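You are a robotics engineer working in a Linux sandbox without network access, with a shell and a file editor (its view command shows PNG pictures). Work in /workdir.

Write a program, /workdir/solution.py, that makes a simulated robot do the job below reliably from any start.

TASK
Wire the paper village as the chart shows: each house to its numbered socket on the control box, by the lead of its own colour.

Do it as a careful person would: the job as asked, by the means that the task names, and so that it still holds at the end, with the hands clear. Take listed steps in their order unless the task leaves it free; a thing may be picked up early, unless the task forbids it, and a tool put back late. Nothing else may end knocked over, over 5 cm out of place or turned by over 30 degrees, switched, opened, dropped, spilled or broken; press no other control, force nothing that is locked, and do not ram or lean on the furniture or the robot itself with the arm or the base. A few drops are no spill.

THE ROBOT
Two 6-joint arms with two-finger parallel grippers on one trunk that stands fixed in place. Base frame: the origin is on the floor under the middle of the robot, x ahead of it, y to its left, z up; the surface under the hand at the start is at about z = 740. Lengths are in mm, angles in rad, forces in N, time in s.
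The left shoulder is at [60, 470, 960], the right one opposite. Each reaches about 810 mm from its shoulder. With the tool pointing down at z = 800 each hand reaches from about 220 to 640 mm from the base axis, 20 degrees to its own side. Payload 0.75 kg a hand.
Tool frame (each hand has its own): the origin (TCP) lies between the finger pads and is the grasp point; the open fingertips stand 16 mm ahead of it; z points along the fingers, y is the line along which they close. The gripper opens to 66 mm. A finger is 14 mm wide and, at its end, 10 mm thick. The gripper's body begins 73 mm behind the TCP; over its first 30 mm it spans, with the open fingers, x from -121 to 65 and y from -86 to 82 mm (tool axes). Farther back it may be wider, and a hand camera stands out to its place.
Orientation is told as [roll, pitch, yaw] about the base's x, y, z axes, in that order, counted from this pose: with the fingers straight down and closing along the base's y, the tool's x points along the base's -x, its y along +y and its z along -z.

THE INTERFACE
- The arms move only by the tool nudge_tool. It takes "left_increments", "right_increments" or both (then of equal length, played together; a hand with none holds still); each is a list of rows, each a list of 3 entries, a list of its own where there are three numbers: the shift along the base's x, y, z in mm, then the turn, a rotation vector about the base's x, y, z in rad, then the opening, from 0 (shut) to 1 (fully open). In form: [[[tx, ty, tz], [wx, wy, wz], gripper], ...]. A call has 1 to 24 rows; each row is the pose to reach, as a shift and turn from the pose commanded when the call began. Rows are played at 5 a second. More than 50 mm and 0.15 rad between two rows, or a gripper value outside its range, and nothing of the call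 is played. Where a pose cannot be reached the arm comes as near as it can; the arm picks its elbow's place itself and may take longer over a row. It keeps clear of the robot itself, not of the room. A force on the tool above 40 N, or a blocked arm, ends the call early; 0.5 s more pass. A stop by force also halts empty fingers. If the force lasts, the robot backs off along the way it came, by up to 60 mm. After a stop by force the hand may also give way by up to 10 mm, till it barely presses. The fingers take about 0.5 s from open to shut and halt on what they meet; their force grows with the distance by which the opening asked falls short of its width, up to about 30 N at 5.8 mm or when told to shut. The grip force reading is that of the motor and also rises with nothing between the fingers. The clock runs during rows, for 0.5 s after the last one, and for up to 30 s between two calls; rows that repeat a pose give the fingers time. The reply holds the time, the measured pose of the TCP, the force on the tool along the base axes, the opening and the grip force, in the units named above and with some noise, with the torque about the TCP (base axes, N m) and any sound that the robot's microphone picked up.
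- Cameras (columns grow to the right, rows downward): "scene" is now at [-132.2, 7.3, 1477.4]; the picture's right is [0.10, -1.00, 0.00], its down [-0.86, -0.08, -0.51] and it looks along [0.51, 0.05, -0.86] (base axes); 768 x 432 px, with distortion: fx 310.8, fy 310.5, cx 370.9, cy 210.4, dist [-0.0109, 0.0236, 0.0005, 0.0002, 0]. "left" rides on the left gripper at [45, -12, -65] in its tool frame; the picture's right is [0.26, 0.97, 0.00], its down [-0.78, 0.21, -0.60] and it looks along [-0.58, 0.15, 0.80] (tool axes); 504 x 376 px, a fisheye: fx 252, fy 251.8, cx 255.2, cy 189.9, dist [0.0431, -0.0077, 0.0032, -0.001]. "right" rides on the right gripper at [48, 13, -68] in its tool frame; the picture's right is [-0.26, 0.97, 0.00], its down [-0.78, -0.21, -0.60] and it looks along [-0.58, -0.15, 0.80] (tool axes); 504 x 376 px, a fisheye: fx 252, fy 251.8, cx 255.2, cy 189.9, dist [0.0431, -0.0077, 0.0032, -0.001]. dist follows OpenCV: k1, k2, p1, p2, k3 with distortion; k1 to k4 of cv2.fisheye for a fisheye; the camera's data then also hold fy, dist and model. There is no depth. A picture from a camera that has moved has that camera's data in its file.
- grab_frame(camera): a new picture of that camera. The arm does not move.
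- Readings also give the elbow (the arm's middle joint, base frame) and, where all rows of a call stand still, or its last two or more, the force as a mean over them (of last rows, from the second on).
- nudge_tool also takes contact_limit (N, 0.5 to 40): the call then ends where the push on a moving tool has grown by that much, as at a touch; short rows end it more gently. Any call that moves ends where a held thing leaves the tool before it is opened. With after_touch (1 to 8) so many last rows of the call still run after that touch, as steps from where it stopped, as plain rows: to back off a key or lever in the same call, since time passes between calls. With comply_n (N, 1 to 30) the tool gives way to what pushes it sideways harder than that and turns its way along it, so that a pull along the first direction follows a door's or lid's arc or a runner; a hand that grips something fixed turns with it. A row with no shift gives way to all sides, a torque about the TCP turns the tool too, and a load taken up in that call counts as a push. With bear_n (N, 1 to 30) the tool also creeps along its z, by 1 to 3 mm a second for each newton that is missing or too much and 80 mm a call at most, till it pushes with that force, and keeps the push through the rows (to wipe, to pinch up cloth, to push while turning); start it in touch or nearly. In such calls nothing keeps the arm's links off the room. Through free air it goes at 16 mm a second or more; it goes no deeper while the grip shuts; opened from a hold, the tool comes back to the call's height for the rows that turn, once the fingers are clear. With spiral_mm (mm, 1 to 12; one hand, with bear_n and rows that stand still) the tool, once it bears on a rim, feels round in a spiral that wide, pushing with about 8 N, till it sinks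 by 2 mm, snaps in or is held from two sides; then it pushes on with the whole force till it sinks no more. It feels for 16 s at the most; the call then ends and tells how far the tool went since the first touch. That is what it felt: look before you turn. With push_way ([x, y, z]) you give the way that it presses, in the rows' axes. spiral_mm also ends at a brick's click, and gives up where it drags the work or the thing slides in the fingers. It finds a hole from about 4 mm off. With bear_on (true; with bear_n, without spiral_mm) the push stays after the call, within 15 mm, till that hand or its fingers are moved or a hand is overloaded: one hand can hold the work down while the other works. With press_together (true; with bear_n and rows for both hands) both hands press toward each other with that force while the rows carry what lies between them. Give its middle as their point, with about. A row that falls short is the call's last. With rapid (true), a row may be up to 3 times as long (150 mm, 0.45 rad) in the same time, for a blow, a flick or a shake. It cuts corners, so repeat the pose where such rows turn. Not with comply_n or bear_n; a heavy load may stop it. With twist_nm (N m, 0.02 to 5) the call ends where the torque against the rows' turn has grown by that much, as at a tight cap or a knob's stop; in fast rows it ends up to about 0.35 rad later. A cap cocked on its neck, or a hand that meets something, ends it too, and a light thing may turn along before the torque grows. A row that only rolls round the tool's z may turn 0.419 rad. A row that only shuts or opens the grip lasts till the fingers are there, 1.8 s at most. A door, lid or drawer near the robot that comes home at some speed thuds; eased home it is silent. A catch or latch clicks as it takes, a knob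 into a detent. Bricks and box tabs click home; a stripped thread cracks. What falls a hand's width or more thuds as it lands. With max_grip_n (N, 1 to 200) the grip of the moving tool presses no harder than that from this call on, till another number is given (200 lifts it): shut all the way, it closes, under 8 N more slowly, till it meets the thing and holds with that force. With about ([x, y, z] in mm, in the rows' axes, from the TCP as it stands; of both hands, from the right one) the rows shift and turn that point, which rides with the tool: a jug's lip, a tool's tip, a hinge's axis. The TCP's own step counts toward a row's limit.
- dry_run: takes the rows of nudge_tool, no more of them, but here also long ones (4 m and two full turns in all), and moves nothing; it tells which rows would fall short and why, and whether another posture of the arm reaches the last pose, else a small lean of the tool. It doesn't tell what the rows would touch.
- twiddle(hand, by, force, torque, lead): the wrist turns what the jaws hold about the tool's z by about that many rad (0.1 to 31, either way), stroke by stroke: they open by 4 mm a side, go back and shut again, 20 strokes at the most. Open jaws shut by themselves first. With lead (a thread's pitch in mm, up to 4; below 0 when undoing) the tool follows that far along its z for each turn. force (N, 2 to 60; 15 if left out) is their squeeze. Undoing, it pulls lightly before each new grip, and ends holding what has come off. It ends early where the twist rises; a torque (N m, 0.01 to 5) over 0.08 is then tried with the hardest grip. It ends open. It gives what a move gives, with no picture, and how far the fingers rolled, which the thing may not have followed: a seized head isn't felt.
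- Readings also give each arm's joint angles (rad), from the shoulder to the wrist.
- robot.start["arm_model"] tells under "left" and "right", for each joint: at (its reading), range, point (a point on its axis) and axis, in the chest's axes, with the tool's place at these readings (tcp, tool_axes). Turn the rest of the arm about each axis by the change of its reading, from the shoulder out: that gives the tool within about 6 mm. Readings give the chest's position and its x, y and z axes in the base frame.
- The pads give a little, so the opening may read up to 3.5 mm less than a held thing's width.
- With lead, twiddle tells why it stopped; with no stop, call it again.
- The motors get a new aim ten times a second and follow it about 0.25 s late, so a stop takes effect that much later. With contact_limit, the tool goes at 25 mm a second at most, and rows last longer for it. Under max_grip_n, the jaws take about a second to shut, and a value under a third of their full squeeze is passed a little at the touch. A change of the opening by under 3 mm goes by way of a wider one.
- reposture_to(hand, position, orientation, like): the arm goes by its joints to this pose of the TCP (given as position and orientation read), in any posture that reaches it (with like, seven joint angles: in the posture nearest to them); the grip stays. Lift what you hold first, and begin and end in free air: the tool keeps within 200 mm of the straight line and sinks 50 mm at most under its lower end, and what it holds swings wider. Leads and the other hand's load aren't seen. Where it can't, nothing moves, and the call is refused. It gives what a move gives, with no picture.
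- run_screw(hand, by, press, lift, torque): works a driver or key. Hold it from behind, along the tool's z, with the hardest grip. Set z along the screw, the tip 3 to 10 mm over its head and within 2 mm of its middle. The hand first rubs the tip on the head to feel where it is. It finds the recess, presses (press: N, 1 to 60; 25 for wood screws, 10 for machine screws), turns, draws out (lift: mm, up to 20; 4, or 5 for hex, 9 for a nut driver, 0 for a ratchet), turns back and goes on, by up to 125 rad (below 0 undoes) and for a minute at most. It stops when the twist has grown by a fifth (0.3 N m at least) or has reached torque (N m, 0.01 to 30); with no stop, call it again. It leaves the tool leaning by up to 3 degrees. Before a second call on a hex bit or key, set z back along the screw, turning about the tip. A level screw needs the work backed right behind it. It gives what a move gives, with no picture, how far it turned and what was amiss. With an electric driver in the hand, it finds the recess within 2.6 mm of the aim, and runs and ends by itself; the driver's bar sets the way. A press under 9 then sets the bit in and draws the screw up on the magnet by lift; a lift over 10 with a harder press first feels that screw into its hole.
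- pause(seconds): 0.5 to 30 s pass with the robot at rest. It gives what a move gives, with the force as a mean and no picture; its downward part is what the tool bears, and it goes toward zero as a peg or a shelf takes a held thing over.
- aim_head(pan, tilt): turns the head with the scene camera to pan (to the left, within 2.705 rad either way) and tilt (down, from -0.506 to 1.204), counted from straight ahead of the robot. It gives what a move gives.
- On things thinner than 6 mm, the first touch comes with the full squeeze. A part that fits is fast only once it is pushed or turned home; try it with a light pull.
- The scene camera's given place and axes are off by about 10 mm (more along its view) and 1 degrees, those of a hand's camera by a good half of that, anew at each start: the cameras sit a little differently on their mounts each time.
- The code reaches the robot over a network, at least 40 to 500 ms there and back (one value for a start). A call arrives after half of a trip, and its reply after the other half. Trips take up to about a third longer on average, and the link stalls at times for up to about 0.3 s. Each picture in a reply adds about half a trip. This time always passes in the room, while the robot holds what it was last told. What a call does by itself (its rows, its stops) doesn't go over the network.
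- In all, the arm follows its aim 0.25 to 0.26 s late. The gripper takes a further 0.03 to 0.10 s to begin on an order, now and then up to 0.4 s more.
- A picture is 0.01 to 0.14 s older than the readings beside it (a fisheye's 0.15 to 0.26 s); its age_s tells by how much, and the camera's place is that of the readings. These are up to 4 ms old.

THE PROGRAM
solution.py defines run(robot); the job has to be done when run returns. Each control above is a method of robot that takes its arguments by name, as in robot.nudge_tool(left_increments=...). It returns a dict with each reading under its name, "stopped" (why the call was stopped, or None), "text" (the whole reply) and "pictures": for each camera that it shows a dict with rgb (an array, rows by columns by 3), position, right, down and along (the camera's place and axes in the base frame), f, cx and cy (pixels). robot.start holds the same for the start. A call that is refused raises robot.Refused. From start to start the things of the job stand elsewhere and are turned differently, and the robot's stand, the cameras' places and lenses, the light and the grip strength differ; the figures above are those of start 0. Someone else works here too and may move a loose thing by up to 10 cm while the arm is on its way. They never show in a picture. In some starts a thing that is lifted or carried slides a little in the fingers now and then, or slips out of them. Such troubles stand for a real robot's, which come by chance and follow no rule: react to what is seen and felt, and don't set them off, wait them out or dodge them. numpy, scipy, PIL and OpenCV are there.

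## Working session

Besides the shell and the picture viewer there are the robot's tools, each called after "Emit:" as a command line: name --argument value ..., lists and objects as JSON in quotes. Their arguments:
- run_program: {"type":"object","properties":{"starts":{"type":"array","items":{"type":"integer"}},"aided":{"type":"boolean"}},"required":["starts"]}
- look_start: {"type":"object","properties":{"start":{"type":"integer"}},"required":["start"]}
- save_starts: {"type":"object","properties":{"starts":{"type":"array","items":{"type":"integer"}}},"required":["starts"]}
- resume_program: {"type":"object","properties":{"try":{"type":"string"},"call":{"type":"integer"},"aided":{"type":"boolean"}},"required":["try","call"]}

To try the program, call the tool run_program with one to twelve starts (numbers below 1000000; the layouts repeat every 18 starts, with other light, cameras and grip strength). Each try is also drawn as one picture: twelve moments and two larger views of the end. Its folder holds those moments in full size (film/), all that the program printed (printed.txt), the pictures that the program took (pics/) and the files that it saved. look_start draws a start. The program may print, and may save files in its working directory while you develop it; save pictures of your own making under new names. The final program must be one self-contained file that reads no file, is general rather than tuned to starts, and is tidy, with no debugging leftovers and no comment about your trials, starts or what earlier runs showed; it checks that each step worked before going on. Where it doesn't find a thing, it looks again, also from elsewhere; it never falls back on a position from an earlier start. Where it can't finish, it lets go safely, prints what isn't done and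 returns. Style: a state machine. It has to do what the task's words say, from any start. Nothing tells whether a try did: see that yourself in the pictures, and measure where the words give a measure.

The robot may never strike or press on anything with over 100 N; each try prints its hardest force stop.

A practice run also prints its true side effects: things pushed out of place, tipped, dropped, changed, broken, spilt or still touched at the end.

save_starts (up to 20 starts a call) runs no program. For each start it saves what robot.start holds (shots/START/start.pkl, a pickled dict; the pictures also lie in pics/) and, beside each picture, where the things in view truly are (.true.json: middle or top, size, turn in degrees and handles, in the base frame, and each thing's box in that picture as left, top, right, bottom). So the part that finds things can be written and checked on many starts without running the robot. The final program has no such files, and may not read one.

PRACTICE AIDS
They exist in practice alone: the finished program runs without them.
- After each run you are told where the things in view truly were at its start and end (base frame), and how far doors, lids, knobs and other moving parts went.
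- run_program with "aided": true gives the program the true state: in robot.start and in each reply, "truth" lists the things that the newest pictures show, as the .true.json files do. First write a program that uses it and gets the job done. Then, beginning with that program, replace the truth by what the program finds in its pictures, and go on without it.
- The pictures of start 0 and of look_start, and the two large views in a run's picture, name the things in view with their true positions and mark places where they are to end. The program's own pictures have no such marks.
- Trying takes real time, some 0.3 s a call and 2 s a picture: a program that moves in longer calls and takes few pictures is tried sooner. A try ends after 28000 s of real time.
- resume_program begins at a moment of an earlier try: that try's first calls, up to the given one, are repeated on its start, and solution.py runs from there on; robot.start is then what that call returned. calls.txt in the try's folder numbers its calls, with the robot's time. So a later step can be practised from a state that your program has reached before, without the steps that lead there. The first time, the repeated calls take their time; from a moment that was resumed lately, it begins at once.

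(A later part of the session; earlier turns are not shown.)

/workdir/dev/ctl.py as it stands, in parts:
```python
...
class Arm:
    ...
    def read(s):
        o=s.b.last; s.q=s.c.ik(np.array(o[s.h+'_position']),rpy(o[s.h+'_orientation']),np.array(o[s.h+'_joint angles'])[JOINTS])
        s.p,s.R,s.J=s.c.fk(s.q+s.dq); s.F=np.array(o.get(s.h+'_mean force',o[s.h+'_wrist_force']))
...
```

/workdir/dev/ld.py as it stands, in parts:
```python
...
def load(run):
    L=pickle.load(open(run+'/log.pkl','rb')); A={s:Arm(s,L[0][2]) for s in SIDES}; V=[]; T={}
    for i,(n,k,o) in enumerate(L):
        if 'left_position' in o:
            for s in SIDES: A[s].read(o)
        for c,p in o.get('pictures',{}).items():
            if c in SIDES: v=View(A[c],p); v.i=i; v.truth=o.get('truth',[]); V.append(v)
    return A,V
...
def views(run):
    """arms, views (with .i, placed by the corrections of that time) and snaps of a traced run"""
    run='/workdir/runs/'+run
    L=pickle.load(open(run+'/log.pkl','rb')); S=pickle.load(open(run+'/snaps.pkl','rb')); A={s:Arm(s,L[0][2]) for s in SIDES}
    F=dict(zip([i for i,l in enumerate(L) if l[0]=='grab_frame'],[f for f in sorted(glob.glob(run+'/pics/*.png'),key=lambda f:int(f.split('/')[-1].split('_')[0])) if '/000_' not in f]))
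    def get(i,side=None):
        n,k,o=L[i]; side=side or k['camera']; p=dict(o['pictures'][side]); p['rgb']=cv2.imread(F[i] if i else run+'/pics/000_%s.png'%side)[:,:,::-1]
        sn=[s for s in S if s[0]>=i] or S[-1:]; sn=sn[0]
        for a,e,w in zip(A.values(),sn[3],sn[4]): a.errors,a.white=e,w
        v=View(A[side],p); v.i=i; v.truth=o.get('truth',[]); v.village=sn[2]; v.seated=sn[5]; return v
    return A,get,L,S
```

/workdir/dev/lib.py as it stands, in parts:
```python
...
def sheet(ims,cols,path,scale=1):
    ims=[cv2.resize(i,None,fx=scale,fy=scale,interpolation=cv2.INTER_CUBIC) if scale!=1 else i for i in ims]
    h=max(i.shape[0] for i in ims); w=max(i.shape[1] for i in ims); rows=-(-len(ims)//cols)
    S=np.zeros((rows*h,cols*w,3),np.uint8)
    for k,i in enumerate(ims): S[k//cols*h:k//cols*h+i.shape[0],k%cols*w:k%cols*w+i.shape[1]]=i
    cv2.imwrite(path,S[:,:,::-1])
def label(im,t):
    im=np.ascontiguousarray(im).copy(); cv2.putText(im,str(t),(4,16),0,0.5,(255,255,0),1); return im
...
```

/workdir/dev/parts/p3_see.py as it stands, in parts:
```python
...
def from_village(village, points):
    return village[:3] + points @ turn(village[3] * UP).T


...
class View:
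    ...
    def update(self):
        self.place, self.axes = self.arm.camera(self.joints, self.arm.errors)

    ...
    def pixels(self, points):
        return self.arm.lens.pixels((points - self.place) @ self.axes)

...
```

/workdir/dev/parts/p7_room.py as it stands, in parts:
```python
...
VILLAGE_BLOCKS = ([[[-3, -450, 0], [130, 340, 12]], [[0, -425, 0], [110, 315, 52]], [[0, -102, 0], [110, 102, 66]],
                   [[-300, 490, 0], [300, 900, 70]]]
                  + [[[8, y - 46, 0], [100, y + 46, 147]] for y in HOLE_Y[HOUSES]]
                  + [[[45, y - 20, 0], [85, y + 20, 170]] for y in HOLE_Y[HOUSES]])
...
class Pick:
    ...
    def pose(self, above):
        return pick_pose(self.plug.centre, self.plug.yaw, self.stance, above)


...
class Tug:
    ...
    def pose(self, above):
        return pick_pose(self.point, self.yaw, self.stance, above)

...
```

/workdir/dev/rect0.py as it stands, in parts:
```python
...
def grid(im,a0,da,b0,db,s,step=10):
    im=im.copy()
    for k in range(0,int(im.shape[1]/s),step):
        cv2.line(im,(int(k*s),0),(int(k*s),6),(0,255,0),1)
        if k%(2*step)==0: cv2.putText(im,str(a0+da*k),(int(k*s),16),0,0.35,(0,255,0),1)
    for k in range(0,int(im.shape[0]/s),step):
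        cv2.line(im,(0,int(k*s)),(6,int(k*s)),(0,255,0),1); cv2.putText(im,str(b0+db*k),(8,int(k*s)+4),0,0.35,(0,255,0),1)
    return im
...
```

```bash
cd /workdir/runs; cat > ../dev/t41.py <<'E'
import glob,re,sys
import numpy as np
np.set_printoptions(precision=1,suppress=True,linewidth=200)
R=[]
for f in sorted(sum([glob.glob('/workdir/runs/%s_*/trace.txt'%n) for n in sys.argv[1:]],[])):
    hole=None; cur=None; last=None; first=True
    for l in open(f):
        m=re.search(r'== (grasp|push_home) (\w+) (\w+) hole (\d)',l)
        if m: hole=int(m.group(4)); side=m.group(2); first=True
        m=re.search(r'hold \[([^\]]*)\] lean (-?\d+)',l)
        if m: off=np.array(m.group(1).split(),float); lean=int(m.group(2))
        m=re.match(r'\d+ t\d+\s+([lr]) \d+ \[([^\]]*)\] e \[([^\]]*)\] F \[([^\]]*)\](.*)',l)
        if m:
            last=[np.array(m.group(i).split(),float) for i in (2,3,4)]
            if cur is not None and 'snap' in l: cur['snap']=True
            if cur is not None and 'stopped' in l and not cur.get('done'): cur['stop']=l.split('hand):')[-1][:14]
        m=re.match(r'(\d+) t\d+\s+press 3 gap (\S+) (.*)',l)
        if m:
            cur=dict(run=f.split('/')[3],i=int(m.group(1)),hole=hole,side=side,off=off,lean=lean,roll=last[0][5],e=last[1],F=last[2],gap=float(m.group(2)),k=m.group(3),snap=False,stop='',first=first,g2=[]); R.append(cur); first=False
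        m=re.match(r'(\d+) t\d+\s+press (12|20)\S* gap (\S+)',l)
        if m and cur is not None: cur['g2'].append(float(m.group(3)))
        if '==' in l or ' hold ' in l: cur=None
if __name__=='__main__':
    F=[r for r in R if r['first']]
    print(len(F),'first tries; snapped',sum(r['snap'] for r in F))
    for kind in ('house','socket'):
        for lo,hi in ((0,17),(17,22),(22,28),(28,34),(34,90)):
            s=[r for r in F if (r['hole'] in(0,1,7,8,9))==(kind=='house') and lo<=r['lean']<hi]
            print(kind,lo,hi,len(s),'fail',sum(not r['snap'] for r in s))
    for h in range(10): print(h,[(s,sum(r['hole']==h and r['side']==s for r in F),sum(r['hole']==h and r['side']==s and not r['snap'] for r in F)) for s in('left','right')])
    for r in F:
        if not r['snap']: print(r['run'],r['i'],r['side'][0],r['hole'],'lean',r['lean'],'roll %.0f'%r['roll'],r['off'][:3],'e',r['e'][:3],'F',r['F'],r['gap'],r['g2'],r['stop'])
E
python ../dev/t41.py 016 017 018 019 020 022 023 024
```

```text
382 first tries; snapped 354
house 0 17 1 fail 0
house 17 22 24 fail 2
house 22 28 146 fail 5
house 28 34 16 fail 1
house 34 90 3 fail 0
socket 0 17 10 fail 0
socket 17 22 10 fail 0
socket 22 28 137 fail 13
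socket 28 34 25 fail 5
socket 34 90 10 fail 2
0 [('left', 39, 0), ('right', 0, 0)]
1 [('left', 34, 1), ('right', 1, 0)]
2 [('left', 6, 0), ('right', 35, 4)]
3 [('left', 28, 0), ('right', 4, 0)]
4 [('left', 39, 11), ('right', 4, 0)]
5 [('left', 1, 0), ('right', 35, 0)]
6 [('left', 22, 4), ('right', 18, 1)]
7 [('left', 0, 0), ('right', 47, 5)]
8 [('left', 0, 0), ('right', 32, 0)]
9 [('left', 0, 0), ('right', 37, 2)]
017_start14 60 r 7 lean 31 roll 0 [ 3.2  0.3 -5.2] e [-1.5  1.  -0.4] F [-10.   -5.5   3.6] 8.0 [] 
017_start2 47 l 6 lean 32 roll -25 [ 2.9 -0.3 -2.7] e [-1.9 -0.3 -0.4] F [-9.6 10.8  3.1] 8.4 [] 
018_start18 148 l 4 lean 27 roll 0 [ 0.2 -0.6 -4.1] e [-7.7 -3.5 -3.1] F [-12.8  10.    2.9] 14.2 [] 
018_start20 75 r 7 lean 22 roll 0 [ 0.8 -0.8 -1.9] e [ 1.7 -0.5 -0.9] F [-4.3 -1.1  0.8] 4.8 [3.4, 1.3] 
018_start22 190 r 7 lean 27 roll 0 [ 5.   0.2 -2.9] e [-3.7  0.9 -3.8] F [-11.7  -6.5   4.8] 10.3 [] 
018_start23 178 r 2 lean 32 roll 5 [0.8 0.6 0. ] e [-5.1  1.1 -0.9] F [-15.7 -14.1   5.4] 11.7 [] 
018_start23 237 l 4 lean 29 roll -15 [ 1.5 -0.7  1.6] e [-4.6 -0.1  2. ] F [-10.1   8.    1.5] 11.1 [] 
018_start25 122 l 4 lean 25 roll 0 [ 2.4 -0.2  0.3] e [-4.2 -1.5 -0.3] F [-14.3  13.1   5.9] 10.7 [] 
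018_start25 279 l 6 lean 27 roll -10 [ 2.1 -0.5  0.1] e [-3.8 -1.3 -0.1] F [-12.1  11.7   4.7] 10.3 [] 
018_start25 307 r 7 lean 26 roll 0 [ 0.2 -0.6  1.5] e [-2.1  0.4 -1.2] F [-8.7 -4.2  2. ] 8.6 [6.6] 
018_start26 192 r 2 lean 37 roll 0 [8.7 0.4 1.6] e [ 1.4 -0.2  0.6] F [-6.2 -5.1  1.2] 5.1 [0.7]  the arm was b
018_start27 88 l 4 lean 25 roll 0 [ 0.9 -0.1 -0.1] e [-3.3 -1.3 -0.1] F [-11.2   9.7   3.6] 9.8 [] 
018_start29 63 l 6 lean 24 roll -10 [ 1.8 -0.1 -1.2] e [-4.1 -2.7  0.6] F [-10.9   9.5   2.7] 10.7 [] 
018_start29 141 l 1 lean 25 roll 0 [ 4.8 -0.6 -5.7] e [-1.2  0.  -0.7] F [-8.6  3.5  2. ] 7.7 [5.0]  the held thin
018_start29 231 l 4 lean 26 roll 0 [-2.1 -0.2 -0.7] e [-3.5 -1.  -0.8] F [-13.2  11.    3.9] 10.0 [] 
019_start22 99 r 2 lean 25 roll 15 [0.6 0.2 0.5] e [-3.2  0.9 -1.5] F [-11.7 -10.7   5.4] 9.8 [] 
019_start23 100 r 2 lean 31 roll 5 [ 1.2  0.6 -0.5] e [-3.6  0.8 -2.2] F [-16.9 -15.2   6.3] 10.1 [] 
019_start23 149 l 4 lean 25 roll -15 [ 2.9 -0.4  0.2] e [-4.3 -3.1 -1.9] F [-14.6  11.6   3.4] 10.8 [] 
019_start25 146 l 6 lean 25 roll -10 [ 3.1 -0.2 -2.8] e [-0.3  0.5 -0.3] F [-11.5  12.5   3.5] 6.8 [4.6, 4.3]  the arm was b
019_start25 181 l 4 lean 25 roll 0 [ 2.2 -0.3  0.2] e [-3.8 -1.3  0. ] F [-14.   11.9   5.7] 10.3 [] 
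019_start26 104 l 4 lean 32 roll 0 [-1.8 -0.6  0.5] e [-7.5 -3.8 -1.8] F [-11.3   8.3   2.8] 14.1 [] 
019_start26 196 r 6 lean 37 roll 0 [-1.   0.2  0.4] e [-3.   2.7 -0.1] F [-10.2  -5.8   4. ] 9.5 [9.4] 
019_start29 164 l 4 lean 25 roll 0 [ 3.6 -0.2 -0.1] e [-4.3 -1.1 -0.2] F [-13.9  10.8   4. ] 10.9 [] 
019_start31 232 r 9 lean 17 roll -20 [-0.9 -0.7 -1.9] e [-7.8 -0.1 -1.3] F [-18.2  -2.2   9. ] 14.3 [] 
019_start33 183 r 9 lean 25 roll -5 [-0.6  0.5  0.2] e [-3.6  0.1 -0.8] F [-16.5   0.3   8.1] 10.1 [] 
024_start36 282 l 4 lean 23 roll 0 [ 2.6 -0.2 -0.3] e [-4.5 -1.1 -1.2] F [-11.6   9.2   3.5] 11.0 [] 
024_start44 105 l 4 lean 23 roll -5 [ 0.8 -0.4 -4.6] e [-1.7 -0.4 -1.5] F [-11.5  10.9   2.2] 8.2 [6.1, 5.9]  the arm was b
024_start44 218 r 7 lean 20 roll 0 [ 2.1  0.3 -0.8] e [-1.2 -0.  -0.4] F [-14.6  -6.    2.5] 7.7 [8.5]  the force on 
```

```bash
cd /workdir/runs; awk '$1>=278 && $1<=293' 024_start36/trace.txt | cut -c1-170;  awk '$1>=177 && $1<=190' 019_start25/trace.txt | cut -c1-170; cd ../dev; python - <<'E'
import sys; sys.argv=['x','016','017','018','019','020','022','023','024']
exec(open('t41.py').read().split("if __name__")[0])
for j,r in enumerate(R):
    if r['first'] and not r['snap']:
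        seq=[]
        for q in R[j+1:]:
            if q['first'] or q['run']!=r['run']: break
            seq.append('%s%s'%(q['k'],'OK' if q['snap'] else 'x%.0f'%q['gap']))
        print(r['run'],r['side'][0],r['hole'],*seq)
E
```

```text
278 t606    l 3 [432.6  10.7 771.3   0.4  24.4   0. ] e [-0.4 -0.2 -2.4 -0.3 -0.1 -0. ] F [-4.9  7.1  2.2] w 11.8
279 t606    hold [ 2.6 -0.2 -0.3 -0.9] lean 23 L0.77 holes [4] (433,10,767|89) (299,-143,747|90)
280 t608    l 3 [440.3  10.8 774.3   0.4  23.5   0. ] e [ 0.   0.4 -0.6  0.1  0.1  0.1] F [-5.3  8.3  1.5] w 11.8
281 t609    l 2 [446.3  10.8 774.3   0.4  23.5   0. ] e [-0.3 -0.4 -0.2  0.1  0.1  0. ] F [-5.2  8.   1.4] w 11.8
282 t611    l 6 [452.8  10.8 774.3   0.4  23.5   0. ] e [-4.5 -1.1 -1.2 -0.5 -0.5  0.2] F [-11.6   9.2   3.5] w 11.7
282 t611    press 3 gap 11.0 (0, 0)
283 t613    l 5 [427.3  10.7 774.3   0.4  23.5   0. ] e [ 0.8  2.  -2.2  0.2  0.   0. ] F [ 4.9 -8.6 -2.9] w 11.7
284 t614    l 2 [433.3  10.7 771.3   0.4  23.5   0. ] e [-1.2 -0.2  2.2  0.1  0.1 -0.2] F [-5.2  7.7  2. ] w 11.7
285 t614    hold [ 4.6  0.1 -1.4 -0.2] lean 23 L0.76 holes [4] (433,10,771|89) (300,-143,747|90)
286 t616    l 2 [438.3  10.5 775.4   0.4  23.3   0. ] e [-0.2 -0.2  0.1 -0.1  0.2 -0.1] F [-6.1  6.7  0.9] w 11.7
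287 t617    l 2 [444.3  10.5 775.4   0.4  23.3   0. ] e [ 0.6  0.2  0.1  0.   0.2 -0.1] F [-5.7  8.5  2.4] w 11.7
288 t619    l 6 [450.8  10.6 775.4   0.4  23.3   0. ] e [-0.2 -0.1  0.9 -0.1 -0.1  0.1] F [-9.1  7.9  3. ] w 11.7
288 t619    press 3 gap 6.7 (0, 0)
289 t622    l 10 [457.3  10.6 775.4   0.4  23.3   0. ] e [ 0.1 -0.2  1.1  0.1 -0.3  0.1] F [-5.2  3.2  6.3] w 11.7 heard: snap
289 t622    press 12.0 gap -0.1 (0, 0)
289 t622 == let_go  cpu 184
290 t623    l 2 [457.3  10.6 775.4   0.4  23.3   0. ] e [ 6.3  2.2  1.5  0.2  0.2 -0.2] F [-1.8  1.1  2.7] w 19.5
291 t625    l 4 [449.6  12.8 809.1   0.6  23.5  -0.2] e [ 0.7 -0.7 -5.1 -0.  -0.6  0.5] F [ 6.1 -9.4 -3.4] w 19.5
292 t625    seat 4 pink gap 0.5 (458,10,774|90) (301,-142,747|90)
292 t625 == look_over_table  cpu 184
293 t628    l 12 [ 342.8  175.  1030.   -15.   -11.     0. ] e [ 3.1 -8.1 10.4  0.7  0.1 -0.9] F [ 0.4 -1.4 -1.7] w 19.5
177 t326    l 3 [431.3  10.5 771.6   0.2  25.9   0. ] e [-0.4  0.9 -1.8 -0.2 -0.   0.2] F [-5.5  7.   2.7] w 11.6
178 t326    hold [ 2.2 -0.3  0.2 -0.4] lean 25 L0.79 holes [4] (433,11,767|91) (315,-143,747|90)
179 t329    l 3 [439.   10.7 773.8   0.2  25.4   0. ] e [-0.   0.9 -1.8  0.1  0.4  0.2] F [-5.3  8.5  2.9] w 11.6
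180 t330    l 2 [445.   10.8 773.8   0.2  25.4   0. ] e [ 0.1  1.5 -1.7  0.2 -0.3 -0. ] F [-5.2  7.6  2.5] w 11.5
181 t332    l 6 [451.5  10.8 773.8   0.2  25.4   0. ] e [-3.8 -1.3  0.  -0.3 -0.3  0.1] F [-14.   11.9   5.7] w 11.5
181 t332    press 3 gap 10.3 (0, 0)
182 t333    l 5 [426.   10.7 773.8   0.2  25.4   0. ] e [ 0.4  0.5 -1.3  0.2  0.4 -0.1] F [ 6.3 -8.9 -3.8] w 11.5
183 t334    l 2 [432.   10.7 770.8   0.2  25.4   0. ] e [-0.7 -0.2  1.6  0.   0.2 -0.1] F [-5.3  8.2  1.7] w 11.5
184 t334    hold [ 2.2 -0.4  0.1 -0.4] lean 25 L0.79 holes [4] (433,10,770|91) (315,-143,747|90)
185 t336    l 2 [439.2  10.6 773.9   0.2  25.    0. ] e [-0.9 -0.6 -0.2 -0.4 -0.2  0.2] F [-6.1  7.7  1.9] w 11.5
186 t337    l 2 [445.2  10.6 773.9   0.2  25.    0. ] e [ 0.3 -0.4 -0.2  0.2 -0.1  0. ] F [-5.4  8.8  1.6] w 11.5
187 t339    l 6 [451.7  10.6 773.9   0.2  25.    0. ] e [-3.8 -1.3  0.4  0.1 -0.3  0.2] F [-13.1  11.2   4.8] w 11.5
187 t339    press 3 gap 10.3 (0, 0)
188 t341    l 5 [426.2  10.6 773.9   0.2  25.    0. ] e [ 2.   0.3 -0.8  0.5  0.4 -0.2] F [ 6.4 -9.1 -3.5] w 11.5
189 t342    l 2 [432.2  10.6 770.9   0.2  25.    0. ] e [-1.1 -0.6  2.3 -0.3 -0.1 -0.1] F [-3.1  5.1  1.2] w 11.5
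190 t342    hold [ 2.4 -0.4  0.1  0. ] lean 25 L0.79 holes [4] (433,9,771|90) (315,-143,747|90)
017_start14 r 7 (0, 0)x8
017_start2 l 6 (0, 0)x8 (1.5, 1)OK
018_start18 l 4 (0, 0)x10 (1.5, 1)x10 (-1.5, 1)x10 (0, -1.5)x13 (0, 2.5)OK
018_start20 r 7 (0, 0)x4
018_start22 r 7 (0, 0)x8 (1.5, 1)x8
018_start23 r 2 (0, 0)OK
018_start23 l 4 (0, 0)OK
018_start25 l 4 (0, 0)x11 (1.5, 1)OK
018_start25 l 6 (0, 0)OK
018_start25 r 7
018_start26 r 2
018_start27 l 4 (0, 0)OK
018_start29 l 6 (0, 0)OK
018_start29 l 1
018_start29 l 4 (0, 0)x10 (1.5, 1)OK
019_start22 r 2 (0, 0)x10 (1.5, 1)OK
019_start23 r 2 (0, 0)OK
019_start23 l 4 (0, 0)x10 (1.5, 1)OK
019_start25 l 6 (0, 0)x11 (1.5, 1)OK
019_start25 l 4 (0, 0)x10 (1.5, 1)OK
019_start26 l 4 (0, 0)x14 (1.5, 1)x10 (-1.5, 1)OK
019_start26 r 6 (0, 0)OK
019_start29 l 4 (0, 0)x12 (1.5, 1)OK
019_start31 r 9 (0, 0)OK
019_start33 r 9 (0, 0)x10 (1.5, 1)x10 (-1.5, 1)x10 (0, -1.5)x11 (0, 2.5)OK
024_start36 l 4 (0, 0)OK
024_start44 l 4
024_start44 r 7 (0, 0)x9 (1.5, 1)x7 (-1.5, 1)x7 (0, -1.5)x7 (0, 2.5)x7
```

```bash
cd /workdir/dev; cat > t42.py <<'E'
import glob,re,sys,pickle
import numpy as np
np.set_printoptions(precision=1,suppress=True,linewidth=200)
R=[]
for f in sorted(sum([glob.glob('/workdir/runs/%s_*/trace.txt'%n) for n in sys.argv[1:]],[])):
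    L=pickle.load(open(f.replace('trace.txt','log.pkl'),'rb')); st=None
    if 'truth' not in L[0][2]: continue
    S=pickle.load(open(f.replace('trace.txt','snaps.pkl'),'rb'))
    for l in open(f):
        m=re.search(r'== (grasp|push_home) (\w+) (\w+) hole (\d)',l)
        if m: hole=int(m.group(4)); side=m.group(2); col=m.group(3)
        m=re.search(r'== (\w+)',l)
        if m: st=m.group(1)
        m=re.match(r'\d+ t\d+\s+([lr]) \d+ \[([^\]]*)\] e \[([^\]]*)\] F',l)
        if m: pose=np.array(m.group(2).split(),float)+np.array(m.group(3).split(),float)
        m=re.match(r'(\d+) t\d+\s+hold \[([^\]]*)\] lean (-?\d+) L\S+ holes \[([^\]]*)\]',l)
        if m and st=='insert':
            i=int(m.group(1)); off=np.array(m.group(2).split(),float); ro=np.radians(pose[5])
            c=pose[:3]+[off[0],off[1]*np.cos(ro)-off[2]*np.sin(ro),off[2]*np.cos(ro)+off[1]*np.sin(ro)]
            tr=[np.array(t['centre'],float) for t in L[i][2].get('truth',[]) if t['name']==col+' plug']
            tr=[t for t in tr if np.linalg.norm(t-c)<10]
            vil=[s for s in S if s[0]>=i]; vil=vil[0][2] if vil else S[-1][2]
            if tr: R.append((side,hole,col,tr[0]-c,pose[5],len(m.group(4).split(',')),vil,tr[0],f.split('/')[3]))
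print(R[0])
for s in('left','right'):
    for h in range(10):
        d=np.array([r[3] for r in R if r[0]==s and r[1]==h])
        if len(d)>2: print(s,h,len(d),np.median(d,0),d.std(0),'holes seen %.1f'%np.mean([r[5] for r in R if r[0]==s and r[1]==h]))
E
python t42.py 016 017 018 019 020 024; sed -n 1,30p parts/p3_see.py; cat parts/p4_cal.py
```

```text
('right', 7, 'blue', array([-4.5, -0.6,  2.1]), np.float64(-0.2), 5, array([470.6,  11.4, 739.8,   0. ]), array([ 429., -151.,  772.]), '017_start0')
left 0 34 [-2.7 -0.  -0. ] [3.8 2.7 1.2] holes seen 1.2
left 1 30 [-2.4 -0.4 -0.5] [2.9 3.2 1.4] holes seen 2.2
left 2 6 [-3.2 -2.3 -1. ] [3.9 1.1 2. ] holes seen 3.0
left 3 25 [-0.9 -0.5 -0.5] [2.8 2.9 1.5] holes seen 1.2
left 4 53 [-0.4 -0.1 -1.8] [2.7 3.  1.4] holes seen 1.5
left 6 27 [-0.5 -0.9 -0.7] [3.1 2.2 2. ] holes seen 2.4
right 2 35 [-0.6  0.6 -1.1] [2.8 3.4 1.6] holes seen 2.0
right 3 4 [ 0.1  6.7 -0.3] [0.9 3.3 1.1] holes seen 1.0
right 4 3 [ 2.5 -0.8 -1.3] [2.1 1.4 3.1] holes seen 1.3
right 5 31 [-0.5  0.4  0.5] [2.6 3.4 1.5] holes seen 2.3
right 6 18 [-1.1  0.   0.1] [1.8 3.3 1.6] holes seen 3.3
right 7 54 [-1.9 -0.4  0.2] [2.9 2.9 1.8] holes seen 3.1
right 8 28 [-0.7  0.  -0.2] [2.8 3.4 1.2] holes seen 1.1
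right 9 35 [-1.4 -0.5 -0.7] [3.6 2.3 1.4] holes seen 1.6


# ---------------------------------------------------------------- the village, as built
# Its frame has its origin on the table under the middle socket, x into the front and y to the left.

HOLE_Y = np.array([270.0, 160.0, 72.0, 36.0, 0.0, -36.0, -72.0, -160.0, -270.0, -380.0])
MIDDLE_Y = HOLE_Y[[0, -1]].mean()
HOLE_Z = 34.0
HOLES = np.column_stack([np.zeros(10), HOLE_Y, np.full(10, HOLE_Z)])
HOUSES = [0, 1, 7, 8, 9]
SOCKETS = [2, 3, 4, 5, 6]
TABLE_Z = 740.0
TABLE_DEPTH = 272.0


def from_village(village, points):
    return village[:3] + points @ turn(village[3] * UP).T


def to_village(village, points):
    return (points - village[:3]) @ turn(village[3] * UP)


# ---------------------------------------------------------------- pictures

class View:
    """A picture of a hand camera, placed by the arm's present corrections."""

    def __init__(self, arm, picture):
        self.arm = arm


# ---------------------------------------------------------------- calibration

ERROR_SPREAD = np.array([0.01, 0.008, 0.01, 0.03, 0.025, 0.04, 6.0, 4.0, 8.0, 0.007, 0.007, 0.007])
FINGER_EDGES = np.array([[[-19.5, 38.6, -31.0], [-3.0, 34.0, 14.0]],
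                         [[0.3, 33.7, 17.0], [5.3, 33.7, 17.0]],
                         [[8.1, 37.6, 14.0], [15.0, 51.3, -19.0]]])


def sample(image, pixels):
    return ndimage.map_coordinates(image, [pixels[..., 1], pixels[..., 0]], order=1, mode="nearest")


def grid(*axes):
    return np.stack(np.meshgrid(*axes, indexing="ij"), -1).reshape(-1, len(axes))


def find_fingers(arm, views):
    """The outline of the open fingers: its points in the tool frame, their pixels and the outline's normals."""
    grey = np.max([view.rgb.mean(2) for view in views if view.arm is arm], axis=0)
    edges = np.concatenate([FINGER_EDGES, FINGER_EDGES[:, ::-1] * [1, -1, 1]])
    points = np.linspace(edges[:, 0], edges[:, 1], 8, axis=1)

    def pixels(shift):
        return arm.lens.pixels((points - arm.mount_place - shift) @ arm.mount_axes)

    normals = unit(np.gradient(pixels(0), axis=1))[..., ::-1] * [1, -1]
    shifts = grid(*[np.arange(-28.0, 29.0, 2.0)] * 3)
    tried = pixels(shifts[:, None, None])
    coarse = np.log(ndimage.gaussian_filter(grey, 2) + 10)
    contrast = np.minimum(sample(coarse, tried + 4 * normals) - sample(coarse, tried - 4 * normals), 1.0)
    near = tried[contrast.mean((1, 2)).argmax()] + np.linspace(-6, 6, 61)[:, None, None, None] * normals
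    fine = ndimage.gaussian_filter(grey, 0.7)
    inner, outer = sample(fine, near - normals), sample(fine, near + normals)
    best = ((outer - inner) / (outer + inner + 100) / (inner + 20)).argmax(0)
    found = np.take_along_axis(near, best[None, ..., None], 0)[0]
    return points.reshape(-1, 3), found.reshape(-1, 2), normals.reshape(-1, 2)


def match_holes(view, village, gate):
    """Pair the dark spots with the holes that are expected within gate pixels of them."""
    holes = from_village(village, HOLES)
    expected = view.pixels(holes)
    size = 7 * view.arm.lens.focal[0] / np.linalg.norm(holes - view.place, axis=1)
    offsets = view.spots[:, :2] - expected[:, None]
    alike = (np.abs(np.log(view.spots[:, 2] / size[:, None])) < 0.4) & (np.linalg.norm(offsets, axis=2) < gate)
    best, best_score = {}, 0.0
    for shift in offsets[alike]:
        gaps = np.where(alike, np.linalg.norm(offsets - shift, axis=2), np.inf)
        fits = np.clip(1 - gaps.min(1) / (4 + 0.4 * gate), 0, 1)
        score = fits.sum() - np.linalg.norm(shift) / gate
        if score > best_score:
            best_score = score
            best = {hole: view.spots[gaps[hole].argmin(), :2] for hole in np.flatnonzero(fits)}
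    return best


def adjust(arms, village):
    """Fit the village's place and the arms' errors to the holes and the fingers seen. Returns the village.

    The errors change with the posture, so each arm's newest picture counts the most.
    """
    sightings = [[np.array(column) for column in zip(*arm.sightings)] for arm in arms]

    def misfit(values):
        parts = []
        for arm, errors, seen in zip(arms, values[3:].reshape(-1, 12), sightings):
            points, pixels, normals = arm.fingers
            place, axes = arm.mount(errors)
            parts.append(((arm.lens.pixels((points - place) @ axes) - pixels) * normals).sum(1) / 0.6)
            parts.append(errors / ERROR_SPREAD)
            if seen:
                joints, holes, pixels = seen
                place, axes = arm.camera(joints, errors)
                rays = apply(transposed(axes), from_village(np.insert(values[:3], 2, TABLE_Z), HOLES[holes]) - place)
                spread = np.where((joints == joints[-1]).all(1, keepdims=True), 0.15, 0.4)
                parts.append(((arm.lens.pixels(rays) - pixels) / spread).ravel())
        return np.concatenate(parts)

    values = np.concatenate([village[[0, 1, 3]]] + [arm.errors for arm in arms])
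    scale = np.concatenate([[5, 5, 0.02]] + [ERROR_SPREAD] * len(arms))
    values = least_squares(misfit, values, loss="soft_l1", f_scale=2.0, x_scale=scale, ftol=1e-4).x
    for arm, errors in zip(arms, values[3:].reshape(-1, 12)):
        arm.errors = errors
    return np.insert(values[:3], 2, TABLE_Z)


def calibrate(arms, views, village):
    """Match the holes in these pictures ever more tightly, and fit everything to them. Returns the village."""
    for arm in arms:
        arm.fingers = find_fingers(arm, views)
    for gate in (None, 40, 20, 8):
        for arm in arms:
            arm.sightings = []
        for view in views:
            if gate:
                view.holes = match_holes(view, village, gate)
            view.note_holes()
        village = adjust(arms, village)
        for view in views:
            view.update()
    return village
```

```bash
cd /workdir/dev; cat > t43.py <<'E'
import glob,re,sys,pickle
import numpy as np
np.set_printoptions(precision=1,suppress=True,linewidth=200)
HY=np.array([270.0, 160.0, 72.0, 36.0, 0.0, -36.0, -72.0, -160.0, -270.0, -380.0])
R=[]
for f in sorted(sum([glob.glob('/workdir/runs/%s_*/trace.txt'%n) for n in sys.argv[1:]],[])):
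    L=pickle.load(open(f.replace('trace.txt','log.pkl'),'rb')); st=None
    if 'truth' not in L[0][2]: continue
    S=pickle.load(open(f.replace('trace.txt','snaps.pkl'),'rb')); vy=S[-1][2][1]; ty=min((-90,-40,10,60),key=lambda y:abs(y-vy)); cur=None; poses=[]
    for l in open(f):
        m=re.search(r'== (grasp|push_home) (\w+) (\w+) hole (\d)',l)
        if m: hole=int(m.group(4)); side=m.group(2); col=m.group(3); first=True
        m=re.search(r'== (\w+)',l)
        if m: st=m.group(1); cur=None
        m=re.match(r'\d+ t\d+\s+([lr]) \d+ \[([^\]]*)\] e \[([^\]]*)\] F',l)
        if m:
            poses.append(np.array(m.group(2).split(),float)+np.array(m.group(3).split(),float))
            if cur and 'snap' in l: cur['ok']=True
        m=re.match(r'(\d+) t\d+\s+hold ',l)
        if m and st=='insert':
            i=int(m.group(1)); cur=None
            tr=[t for t in L[i][2].get('truth',[]) if t['name']==col+' plug' and np.linalg.norm(np.array(t['centre'])-poses[-1][:3])<18]
            if tr: cur=dict(side=side,hole=hole,t=np.array(tr[0]['centre'],float),T=tr[0],p0=poses[-1],ok=False,first=first,run=f.split('/')[3],i=i); first=False
        m=re.match(r'(\d+) t\d+\s+press 3 gap (\S+) (.*)',l)
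        if m and cur:
            cur['err']=(cur['t']+poses[-2][:3]-cur['p0'][:3]-[0,ty+HY[hole],774])[1:]; cur['gap']=float(m.group(2)); R.append(cur)
print(R[0]['T'])
F=[r for r in R if r['first']]
print('all',np.mean([r['err'] for r in F],0),np.std([r['err'] for r in F],0),len(F))
for s in('left','right'):
    for h in range(10):
        d=np.array([r['err'] for r in F if r['side']==s and r['hole']==h])
        if len(d)>2: print(s,h,len(d),np.mean(d,0),d.std(0))
import matplotlib; matplotlib.use('Agg'); import matplotlib.pyplot as P
for ok,c in((True,'g.'),(False,'rx')):
    d=np.array([r['err'] for r in R if r['ok']==ok]); P.plot(d[:,0],d[:,1],c)
P.axis('equal'); P.grid(); P.savefig('v/h.png')
E
python t43.py 016 017 018 019 020 024
```

```text
{'name': 'blue plug', 'centre': [429.0, -151.0, 772.0], 'size': [13.0, 13.0, 44.0], 'yaw': 91.0, 'tilt': 91, 'foot_top_z': [762.0, 782.0]}
all [ 0.  -0.9] [1.  1.7] 335
left 0 35 [-0.2 -0.6] [0.9 1.4]
left 1 30 [-0. -1.] [1.  1.2]
left 2 5 [-0.1 -0.2] [0.7 1. ]
left 3 24 [ 0.1 -1.3] [0.9 1.1]
left 4 31 [ 0.4 -1.9] [1.2 1.8]
left 6 20 [ 0.3 -0.6] [1.3 2.3]
right 2 31 [-0.2 -1.9] [1.  2.5]
right 3 4 [-0.4 -1. ] [1.2 0.6]
right 4 3 [-0.4 -0.9] [0.4 2.9]
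right 5 31 [-0.  -0.4] [0.9 1.4]
right 6 16 [-0.2 -0.4] [1.2 0.8]
right 7 43 [ 0.1 -0.3] [1.2 1.4]
right 8 28 [ 0.1 -0.6] [0.9 1.1]
right 9 32 [ 0.  -1.1] [1.  1.1]Traceback (most recent call last):
  File "/workdir/dev/t43.py", line 34, in <module>
    import matplotlib; matplotlib.use('Agg'); import matplotlib.pyplot as P
    ^^^^^^^^^^^^^^^^^
ModuleNotFoundError: No module named 'matplotlib'
```

```bash
cd /workdir/dev; sed -i '/^import matplotlib/,$d' t43.py; cat >> t43.py <<'E'
for z in range(-7,5):
    s=[r for r in R if z-.5<=r['err'][1]<z+.5]; print('z',z,len(s),'fail',sum(not r['ok'] for r in s))
for y in range(-4,5):
    s=[r for r in R if y-.5<=r['err'][0]<y+.5]; print('y',y,len(s),'fail',sum(not r['ok'] for r in s))
for r in R:
    if not r['ok']: print(r['run'],r['i'],r['side'][0],r['hole'],r['err'],r['gap'],r['T']['yaw'],r['T']['tilt'])
E
python t43.py 016 017 018 019 020 024 | tail -n +17
```

```text
z -7 0 fail 0
z -6 2 fail 2
z -5 8 fail 5
z -4 12 fail 5
z -3 35 fail 15
z -2 76 fail 10
z -1 104 fail 10
z 0 74 fail 1
z 1 53 fail 4
z 2 9 fail 1
z 3 6 fail 1
z 4 0 fail 0
y -4 0 fail 0
y -3 5 fail 2
y -2 20 fail 4
y -1 78 fail 7
y 0 148 fail 17
y 1 96 fail 18
y 2 31 fail 6
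y 3 3 fail 0
y 4 1 fail 1
017_start14 57 r 7 [-2.4 -1.2] 8.0 97.0 98
017_start14 63 r 7 [ 0.7 -1.8] 7.9 95.0 96
017_start2 44 l 6 [-1.4 -3. ] 8.4 8.0 99
017_start2 50 l 6 [ 0.5 -2.2] 7.9 11.0 97
018_start18 145 l 4 [ 0.5 -3.6] 14.2 -74.0 93
018_start18 151 l 4 [ 1.6 -3.7] 10.5 -50.0 98
018_start18 157 l 4 [ 1.3 -2.8] 9.9 -49.0 99
018_start18 163 l 4 [-1.  -3.3] 9.8 -59.0 96
018_start18 169 l 4 [-0.1 -5.8] 12.6 -54.0 98
018_start20 72 r 7 [1. 1.] 4.8 88.0 88
018_start20 80 r 7 [-0.4  0.8] 4.0 87.0 86
018_start22 187 r 7 [-0.1 -3. ] 10.3 -96.0 92
018_start22 193 r 7 [-0.2 -3.4] 8.5 -116.0 101
018_start22 200 r 7 [-0.6 -1.8] 8.2 -105.0 99
018_start23 175 r 2 [ 0.8 -5.3] 11.7 -90.0 91
018_start23 234 l 4 [-2.5 -2.1] 11.1 -75.0 97
018_start25 119 l 4 [ 0.5 -2.5] 10.7 -89.0 90
018_start25 125 l 4 [ 0.7 -2.9] 10.8 -89.0 91
018_start25 276 l 6 [-0.7 -2.8] 10.3 -90.0 91
018_start25 304 r 7 [ 1.9 -1.1] 8.6 -90.0 90
018_start26 189 r 2 [-0.1 -1.3] 5.1 110.0 99
018_start27 85 l 4 [-1.1 -1.4] 9.8 -87.0 91
018_start29 60 l 6 [3.7 4.7] 10.7 -90.0 91
018_start29 138 l 1 [ 0.3 -3.1] 7.7 23.0 95
018_start29 228 l 4 [ 1.1 -2. ] 10.0 -90.0 90
018_start29 234 l 4 [ 0.1 -1.4] 9.7 -88.0 91
019_start22 96 r 2 [ 1.1 -5.4] 9.8 94.0 91
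019_start22 102 r 2 [ 0.5 -1.1] 10.2 97.0 91
019_start23 97 r 2 [-2.1 -5. ] 10.1 90.0 91
019_start23 146 l 4 [-1.2 -3.2] 10.8 -89.0 90
019_start23 152 l 4 [-0.3 -0.8] 10.4 -89.0 90
019_start25 143 l 6 [ 0.4 -2. ] 6.8 -91.0 89
019_start25 151 l 6 [ 0.3 -3.4] 11.1 -87.0 94
019_start25 178 l 4 [ 1.9 -4.7] 10.3 -89.0 91
019_start25 184 l 4 [-0.3 -2.7] 10.3 -89.0 91
019_start26 101 l 4 [ 1.7 -5.9] 14.1 -79.0 95
019_start26 107 l 4 [ 0.6 -4.4] 13.6 -81.0 94
019_start26 113 l 4 [ 2.  -1.4] 9.7 -83.0 93
019_start26 193 r 6 [ 1.5 -0.5] 9.5 -83.0 92
019_start29 161 l 4 [ 1.1 -3.7] 10.9 -89.0 90
019_start29 167 l 4 [-0.4 -2.3] 11.5 -87.0 91
019_start31 229 r 9 [ 1.1 -2.6] 14.3 74.0 88
019_start33 180 r 9 [-0.2 -2.8] 10.1 85.0 89
019_start33 186 r 9 [-1.6 -3. ] 10.5 98.0 91
019_start33 192 r 9 [ 0.7 -2.1] 9.6 127.0 93
019_start33 198 r 9 [-2.2 -3.2] 10.4 -148.0 94
019_start33 204 r 9 [-1.3 -4. ] 11.3 -165.0 95
024_start36 279 l 4 [-0.1 -1.8] 11.0 -90.0 89
024_start44 102 l 4 [ 1.1 -4.7] 8.2 -88.0 92
024_start44 215 r 7 [0.2 0.7] 7.7 -90.0 90
024_start44 222 r 7 [-0.3 -0.8] 9.1 -97.0 90
024_start44 229 r 7 [1.  1.9] 7.3 -91.0 90
024_start44 236 r 7 [-2.6  0.5] 7.1 -91.0 90
024_start44 243 r 7 [ 1.5 -1.3] 6.6 -59.0 88
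024_start44 251 r 7 [1.3 3.1] 6.6 -65.0 88
```

```bash
cd /workdir/dev; python - <<'E'
import sys; sys.argv=['x','016','017','018','019','020','022','023','024']
exec(open('t41.py').read().split("if __name__")[0])
for r in sorted(R,key=lambda r:r['lean']):
    if r['first'] and r['hole'] in (0,1,7,8,9) and r['lean']<=22: print(r['run'],r['i'],r['side'][0],r['hole'],'lean',r['lean'],'roll %.0f'%r['roll'],r['off'][:3],'F',r['F'],r['gap'],r['g2'],r['snap'],r['stop'])
E
ls /workdir/runs/024_start44/film
```

```text
019_start41 295 l 0 lean 16 roll -20 [ 0.4  0.3 -2.8] F [-9.8  0.9  2.7] 7.2 [1.1, -1.0] True 
019_start31 232 r 9 lean 17 roll -20 [-0.9 -0.7 -1.9] F [-18.2  -2.2   9. ] 14.3 [] False 
018_start26 149 r 9 lean 18 roll 20 [-2.4  0.4  1.1] F [-7.8  0.2  4.7] 6.6 [-0.1] True 
018_start20 282 r 9 lean 19 roll -5 [ 2.4 -0.8 -1.8] F [-8.7  0.   3. ] 5.9 [-0.5] True 
024_start38 407 r 9 lean 19 roll -5 [2.8 0.4 0.6] F [-13.4  -0.    7.1] 8.8 [2.1, 0.3] True 
024_start44 157 r 9 lean 19 roll 20 [1.1 0.1 2.3] F [-5.6 -0.1  2.7] 3.9 [-2.3] True 
018_start18 58 l 0 lean 20 roll 0 [ 3.9  0.1 -2. ] F [-5.8  2.   2.6] 6.5 [-0.6] True 
019_start26 164 r 9 lean 20 roll -5 [ 0.  -0.1  0.8] F [-8.1 -0.3  1.4] 6.1 [-0.7] True 
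019_start29 302 r 8 lean 20 roll 0 [ 1.9 -0.3 -4.9] F [-8.4 -2.3  2.5] 7.0 [0.5] True 
019_start30 215 r 9 lean 20 roll -10 [ 4.  -0.2  0. ] F [-9.4  0.4  3.6] 6.8 [-0.1] True 
019_start33 138 l 1 lean 20 roll 0 [ 6.2  0.7 -2.2] F [-10.3   6.    1.9] 5.8 [-1.5] True 
019_start41 189 r 9 lean 20 roll -5 [1.9 0.4 0.6] F [-8.7 -0.1  2.4] 6.6 [-0.8] True 
022_start62 83 r 7 lean 20 roll 0 [ 4.1  0.1 -5.7] F [-8.4 -3.5  2. ] 6.4 [1.7, -0.4] True 
022_start62 541 r 9 lean 20 roll -5 [0.8 0.3 0.2] F [-8.4  0.7  1.2] 7.2 [-0.1] True 
024_start44 218 r 7 lean 20 roll 0 [ 2.1  0.3 -0.8] F [-14.6  -6.    2.5] 7.7 [8.5] False  the force on 
018_start18 294 r 8 lean 21 roll 0 [ 2.8  0.2 -4.8] F [-6.9 -2.3  2.1] 7.0 [-0.3] True 
018_start19 254 r 8 lean 21 roll 0 [ 2.2  0.4 -4.9] F [-8.6 -2.6  2.5] 7.8 [1.3] True 
018_start21 238 r 8 lean 21 roll 0 [ 0.2  0.1 -3.4] F [-6.2 -1.   1.4] 5.3 [-0.9] True 
018_start23 266 r 9 lean 21 roll -5 [ 3.1  0.2 -0.8] F [-8.4  0.5  0.9] 7.7 [0.1] True 
019_start22 279 r 8 lean 21 roll 0 [ 0.   0.1 -4.9] F [-8.3 -2.8  4.3] 6.6 [-0.2] True 
019_start23 183 r 9 lean 21 roll -5 [-0.7  0.5 -1.2] F [-9.4  0.2  2.9] 7.8 [0.9] True 
019_start32 344 r 8 lean 21 roll 0 [ 0.6  0.3 -5.8] F [-6.4 -1.8  1.3] 5.3 [-0.9] True 
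019_start35 260 l 0 lean 21 roll 0 [ 2.2 -0.2 -1.6] F [-6.9  1.7  2.4] 7.3 [-0.2] True 
022_start54 124 l 0 lean 21 roll 0 [ 2.4 -0.2 -1.5] F [-8.9  2.6  3.3] 6.1 [-0.2] True 
022_start57 251 r 8 lean 21 roll 0 [ 3.3  0.2 -2.9] F [-6.6 -2.   1.8] 6.7 [-0.6] True 
018_start20 75 r 7 lean 22 roll 0 [ 0.8 -0.8 -1.9] F [-4.3 -1.1  0.8] 4.8 [3.4, 1.3] False 
019_start25 302 r 8 lean 22 roll 0 [ 1.1  0.2 -4.9] F [-9.  -3.3  3.2] 7.0 [0.4] True 
019_start26 84 r 7 lean 22 roll 0 [ 3.2  0.5 -4.1] F [-8.6 -2.9  2.5] 7.7 [1.4] True 
019_start29 139 l 1 lean 22 roll 0 [ 9.2 -0.1 -2.1] F [-6.8  2.9  1.3] 6.3 [-1.3] True 
019_start29 198 r 9 lean 22 roll -5 [ 4.1 -0.6 -1.5] F [-10.6  -1.3   4.6] 8.0 [-0.2] True 
019_start30 285 r 8 lean 22 roll -5 [ 1.8  0.2 -5.1] F [-8.7 -1.4  2.9] 7.6 [4.5, 1.8] True 
022_start54 302 r 8 lean 22 roll 0 [-1.   0.4 -5. ] F [-5.6 -1.4  3. ] 6.3 [-0.2] True 
022_start62 142 r 9 lean 22 roll -10 [-2.9  0.2  1.5] F [-8.5 -0.7  5.7] 6.4 [-0.4] True 
00_0s.png
01_68s.png
02_110s.png
03_189s.png
04_300s.png
05_422s.png
06_646s.png
07_844s.png
08_1041s.png
09_1285s.png
10_1502s.png
11_1816s.png
```

```bash
cd /workdir/dev; cat > t44.py <<'E'
from ld import *
A,get,L,S=views('024_start44')
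ims=[]
for i in [i for i in range(1,19) if L[i][0]=='grab_frame'][:4]:
    v=get(i); vil=S[3][2]; im=cv2.resize(v.rgb.astype(np.uint8),None,fx=3,fy=3,interpolation=cv2.INTER_CUBIC)
    for a in A.values(): a.errors=S[2][3][list(A.values()).index(a)]
    v.update()
    for b in VILLAGE_BLOCKS[4:]:
        b=np.array(b,float); c=grid(*b.T)
        for p,q in combinations(c,2):
            if (p!=q).sum()==1:
                P=(v.pixels(from_village(vil,np.linspace(p,q,8)))+.5)*3
                cv2.polylines(im,[P.astype(np.int32)],False,(0,255,255),1)
    ims.append(im); print(i,v.place)
cv2.imwrite('v/h.png',np.vstack([ims[1][200:900],ims[3][100:800]])[:,:,::-1])
E
python t44.py
```

```text
2 [ 300.    90.2 1000. ]
3 [ 315.8 -140.4  995.9]
5 [268.7  88.6 933.5]
6 [ 277.3 -143.1  931. ]
```

View /workdir/dev/v/h.png

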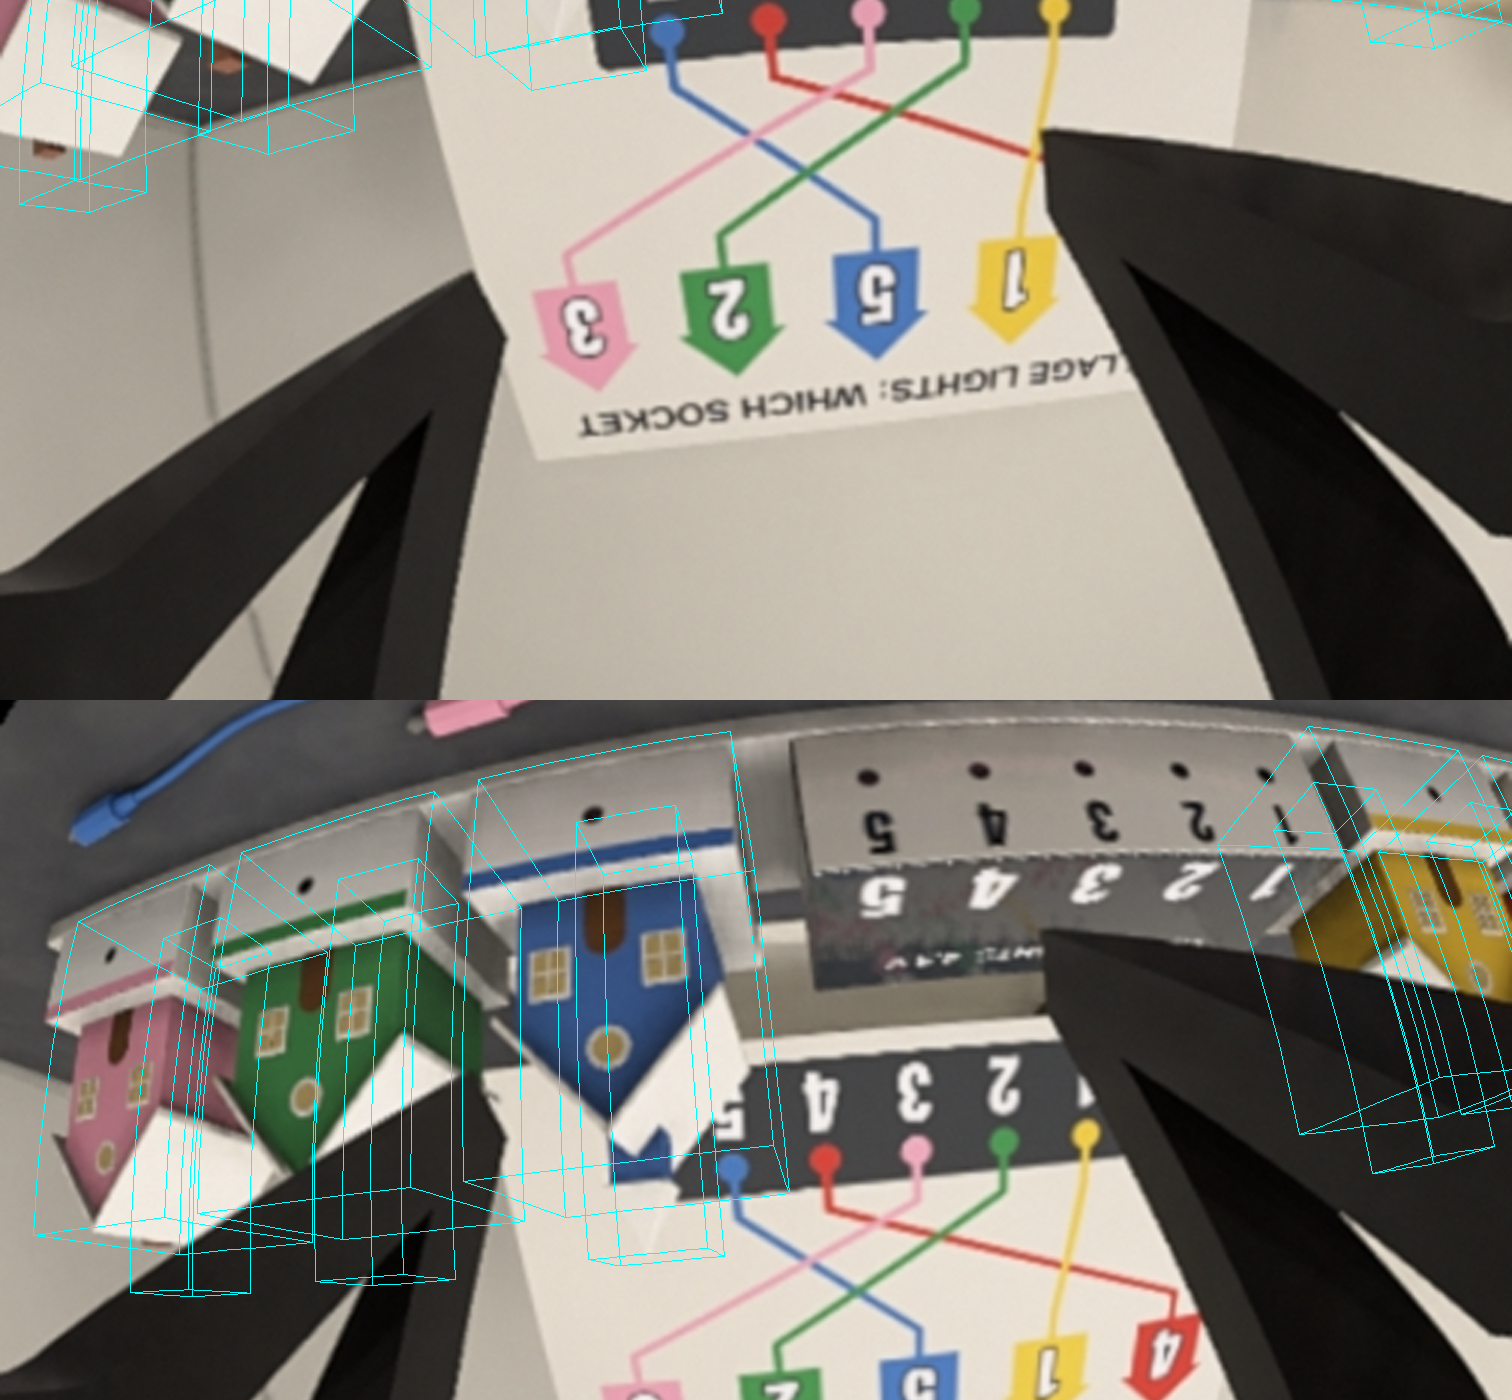

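```bash
cd /workdir/dev; cat > t44.py <<'E'
from ld import *
A,get,L,S=views('024_start44')
print([ (t['name'],t.get('centre'),t.get('size'),t.get('foot_top_z')) for t in L[0][2]['truth'] if 'plug' not in t['name']][:12])
ims=[]
for i in [i for i in range(1,31) if L[i][0]=='grab_frame']:
    v=get(i); vil=S[3][2]
    for a in A.values(): a.errors=S[3][3][list(A.values()).index(a)]
    v.update()
    c=v.pixels(from_village(vil,np.array([50,-160,150.])))
    if not (40<c[0]<460 and 40<c[1]<335): continue
    x0,y0=(c-40).astype(int); im=cv2.resize(v.rgb.astype(np.uint8)[y0:y0+80,x0:x0+80],None,fx=6,fy=6,interpolation=cv2.INTER_CUBIC)
    for x in (20,40,60,80):
        for z in (130,150,170,190):
            p=(v.pixels(from_village(vil,np.array([x,-160,z*1.])))-[x0,y0]+.5)*6
            cv2.circle(im,tuple(p.astype(int)),2,(255,0,0),-1); cv2.putText(im,f'{x},{z}',tuple(p.astype(int)+3),0,.33,(255,0,0))
    ims.append(label(im,i)); print(i,v.place)
sheet(ims[:6],3,'v/h.png')
E
python t44.py
```

```text
[('green lead', [243.0, -87.0, 743.0], None, None), ('red lead', [288.0, -84.0, 743.0], None, None), ('pink lead', [424.0, 31.0, 743.0], None, None), ('yellow lead', [340.0, -56.0, 743.0], None, None), ('blue lead', [404.0, -120.0, 743.0], None, None), ('wiring chart', [708.0, -94.0, 903.0], [420.0, 183.0, 325.0], [740.0, 1065.0])]
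3 [ 315.8 -140.4  995.9]
6 [ 277.3 -143.1  931. ]
9 [ 290.9 -363.1  898.2]
21 [ 317.9 -304.9 1103.9]
30 [ 337.9 -222.2 1013.4]
```

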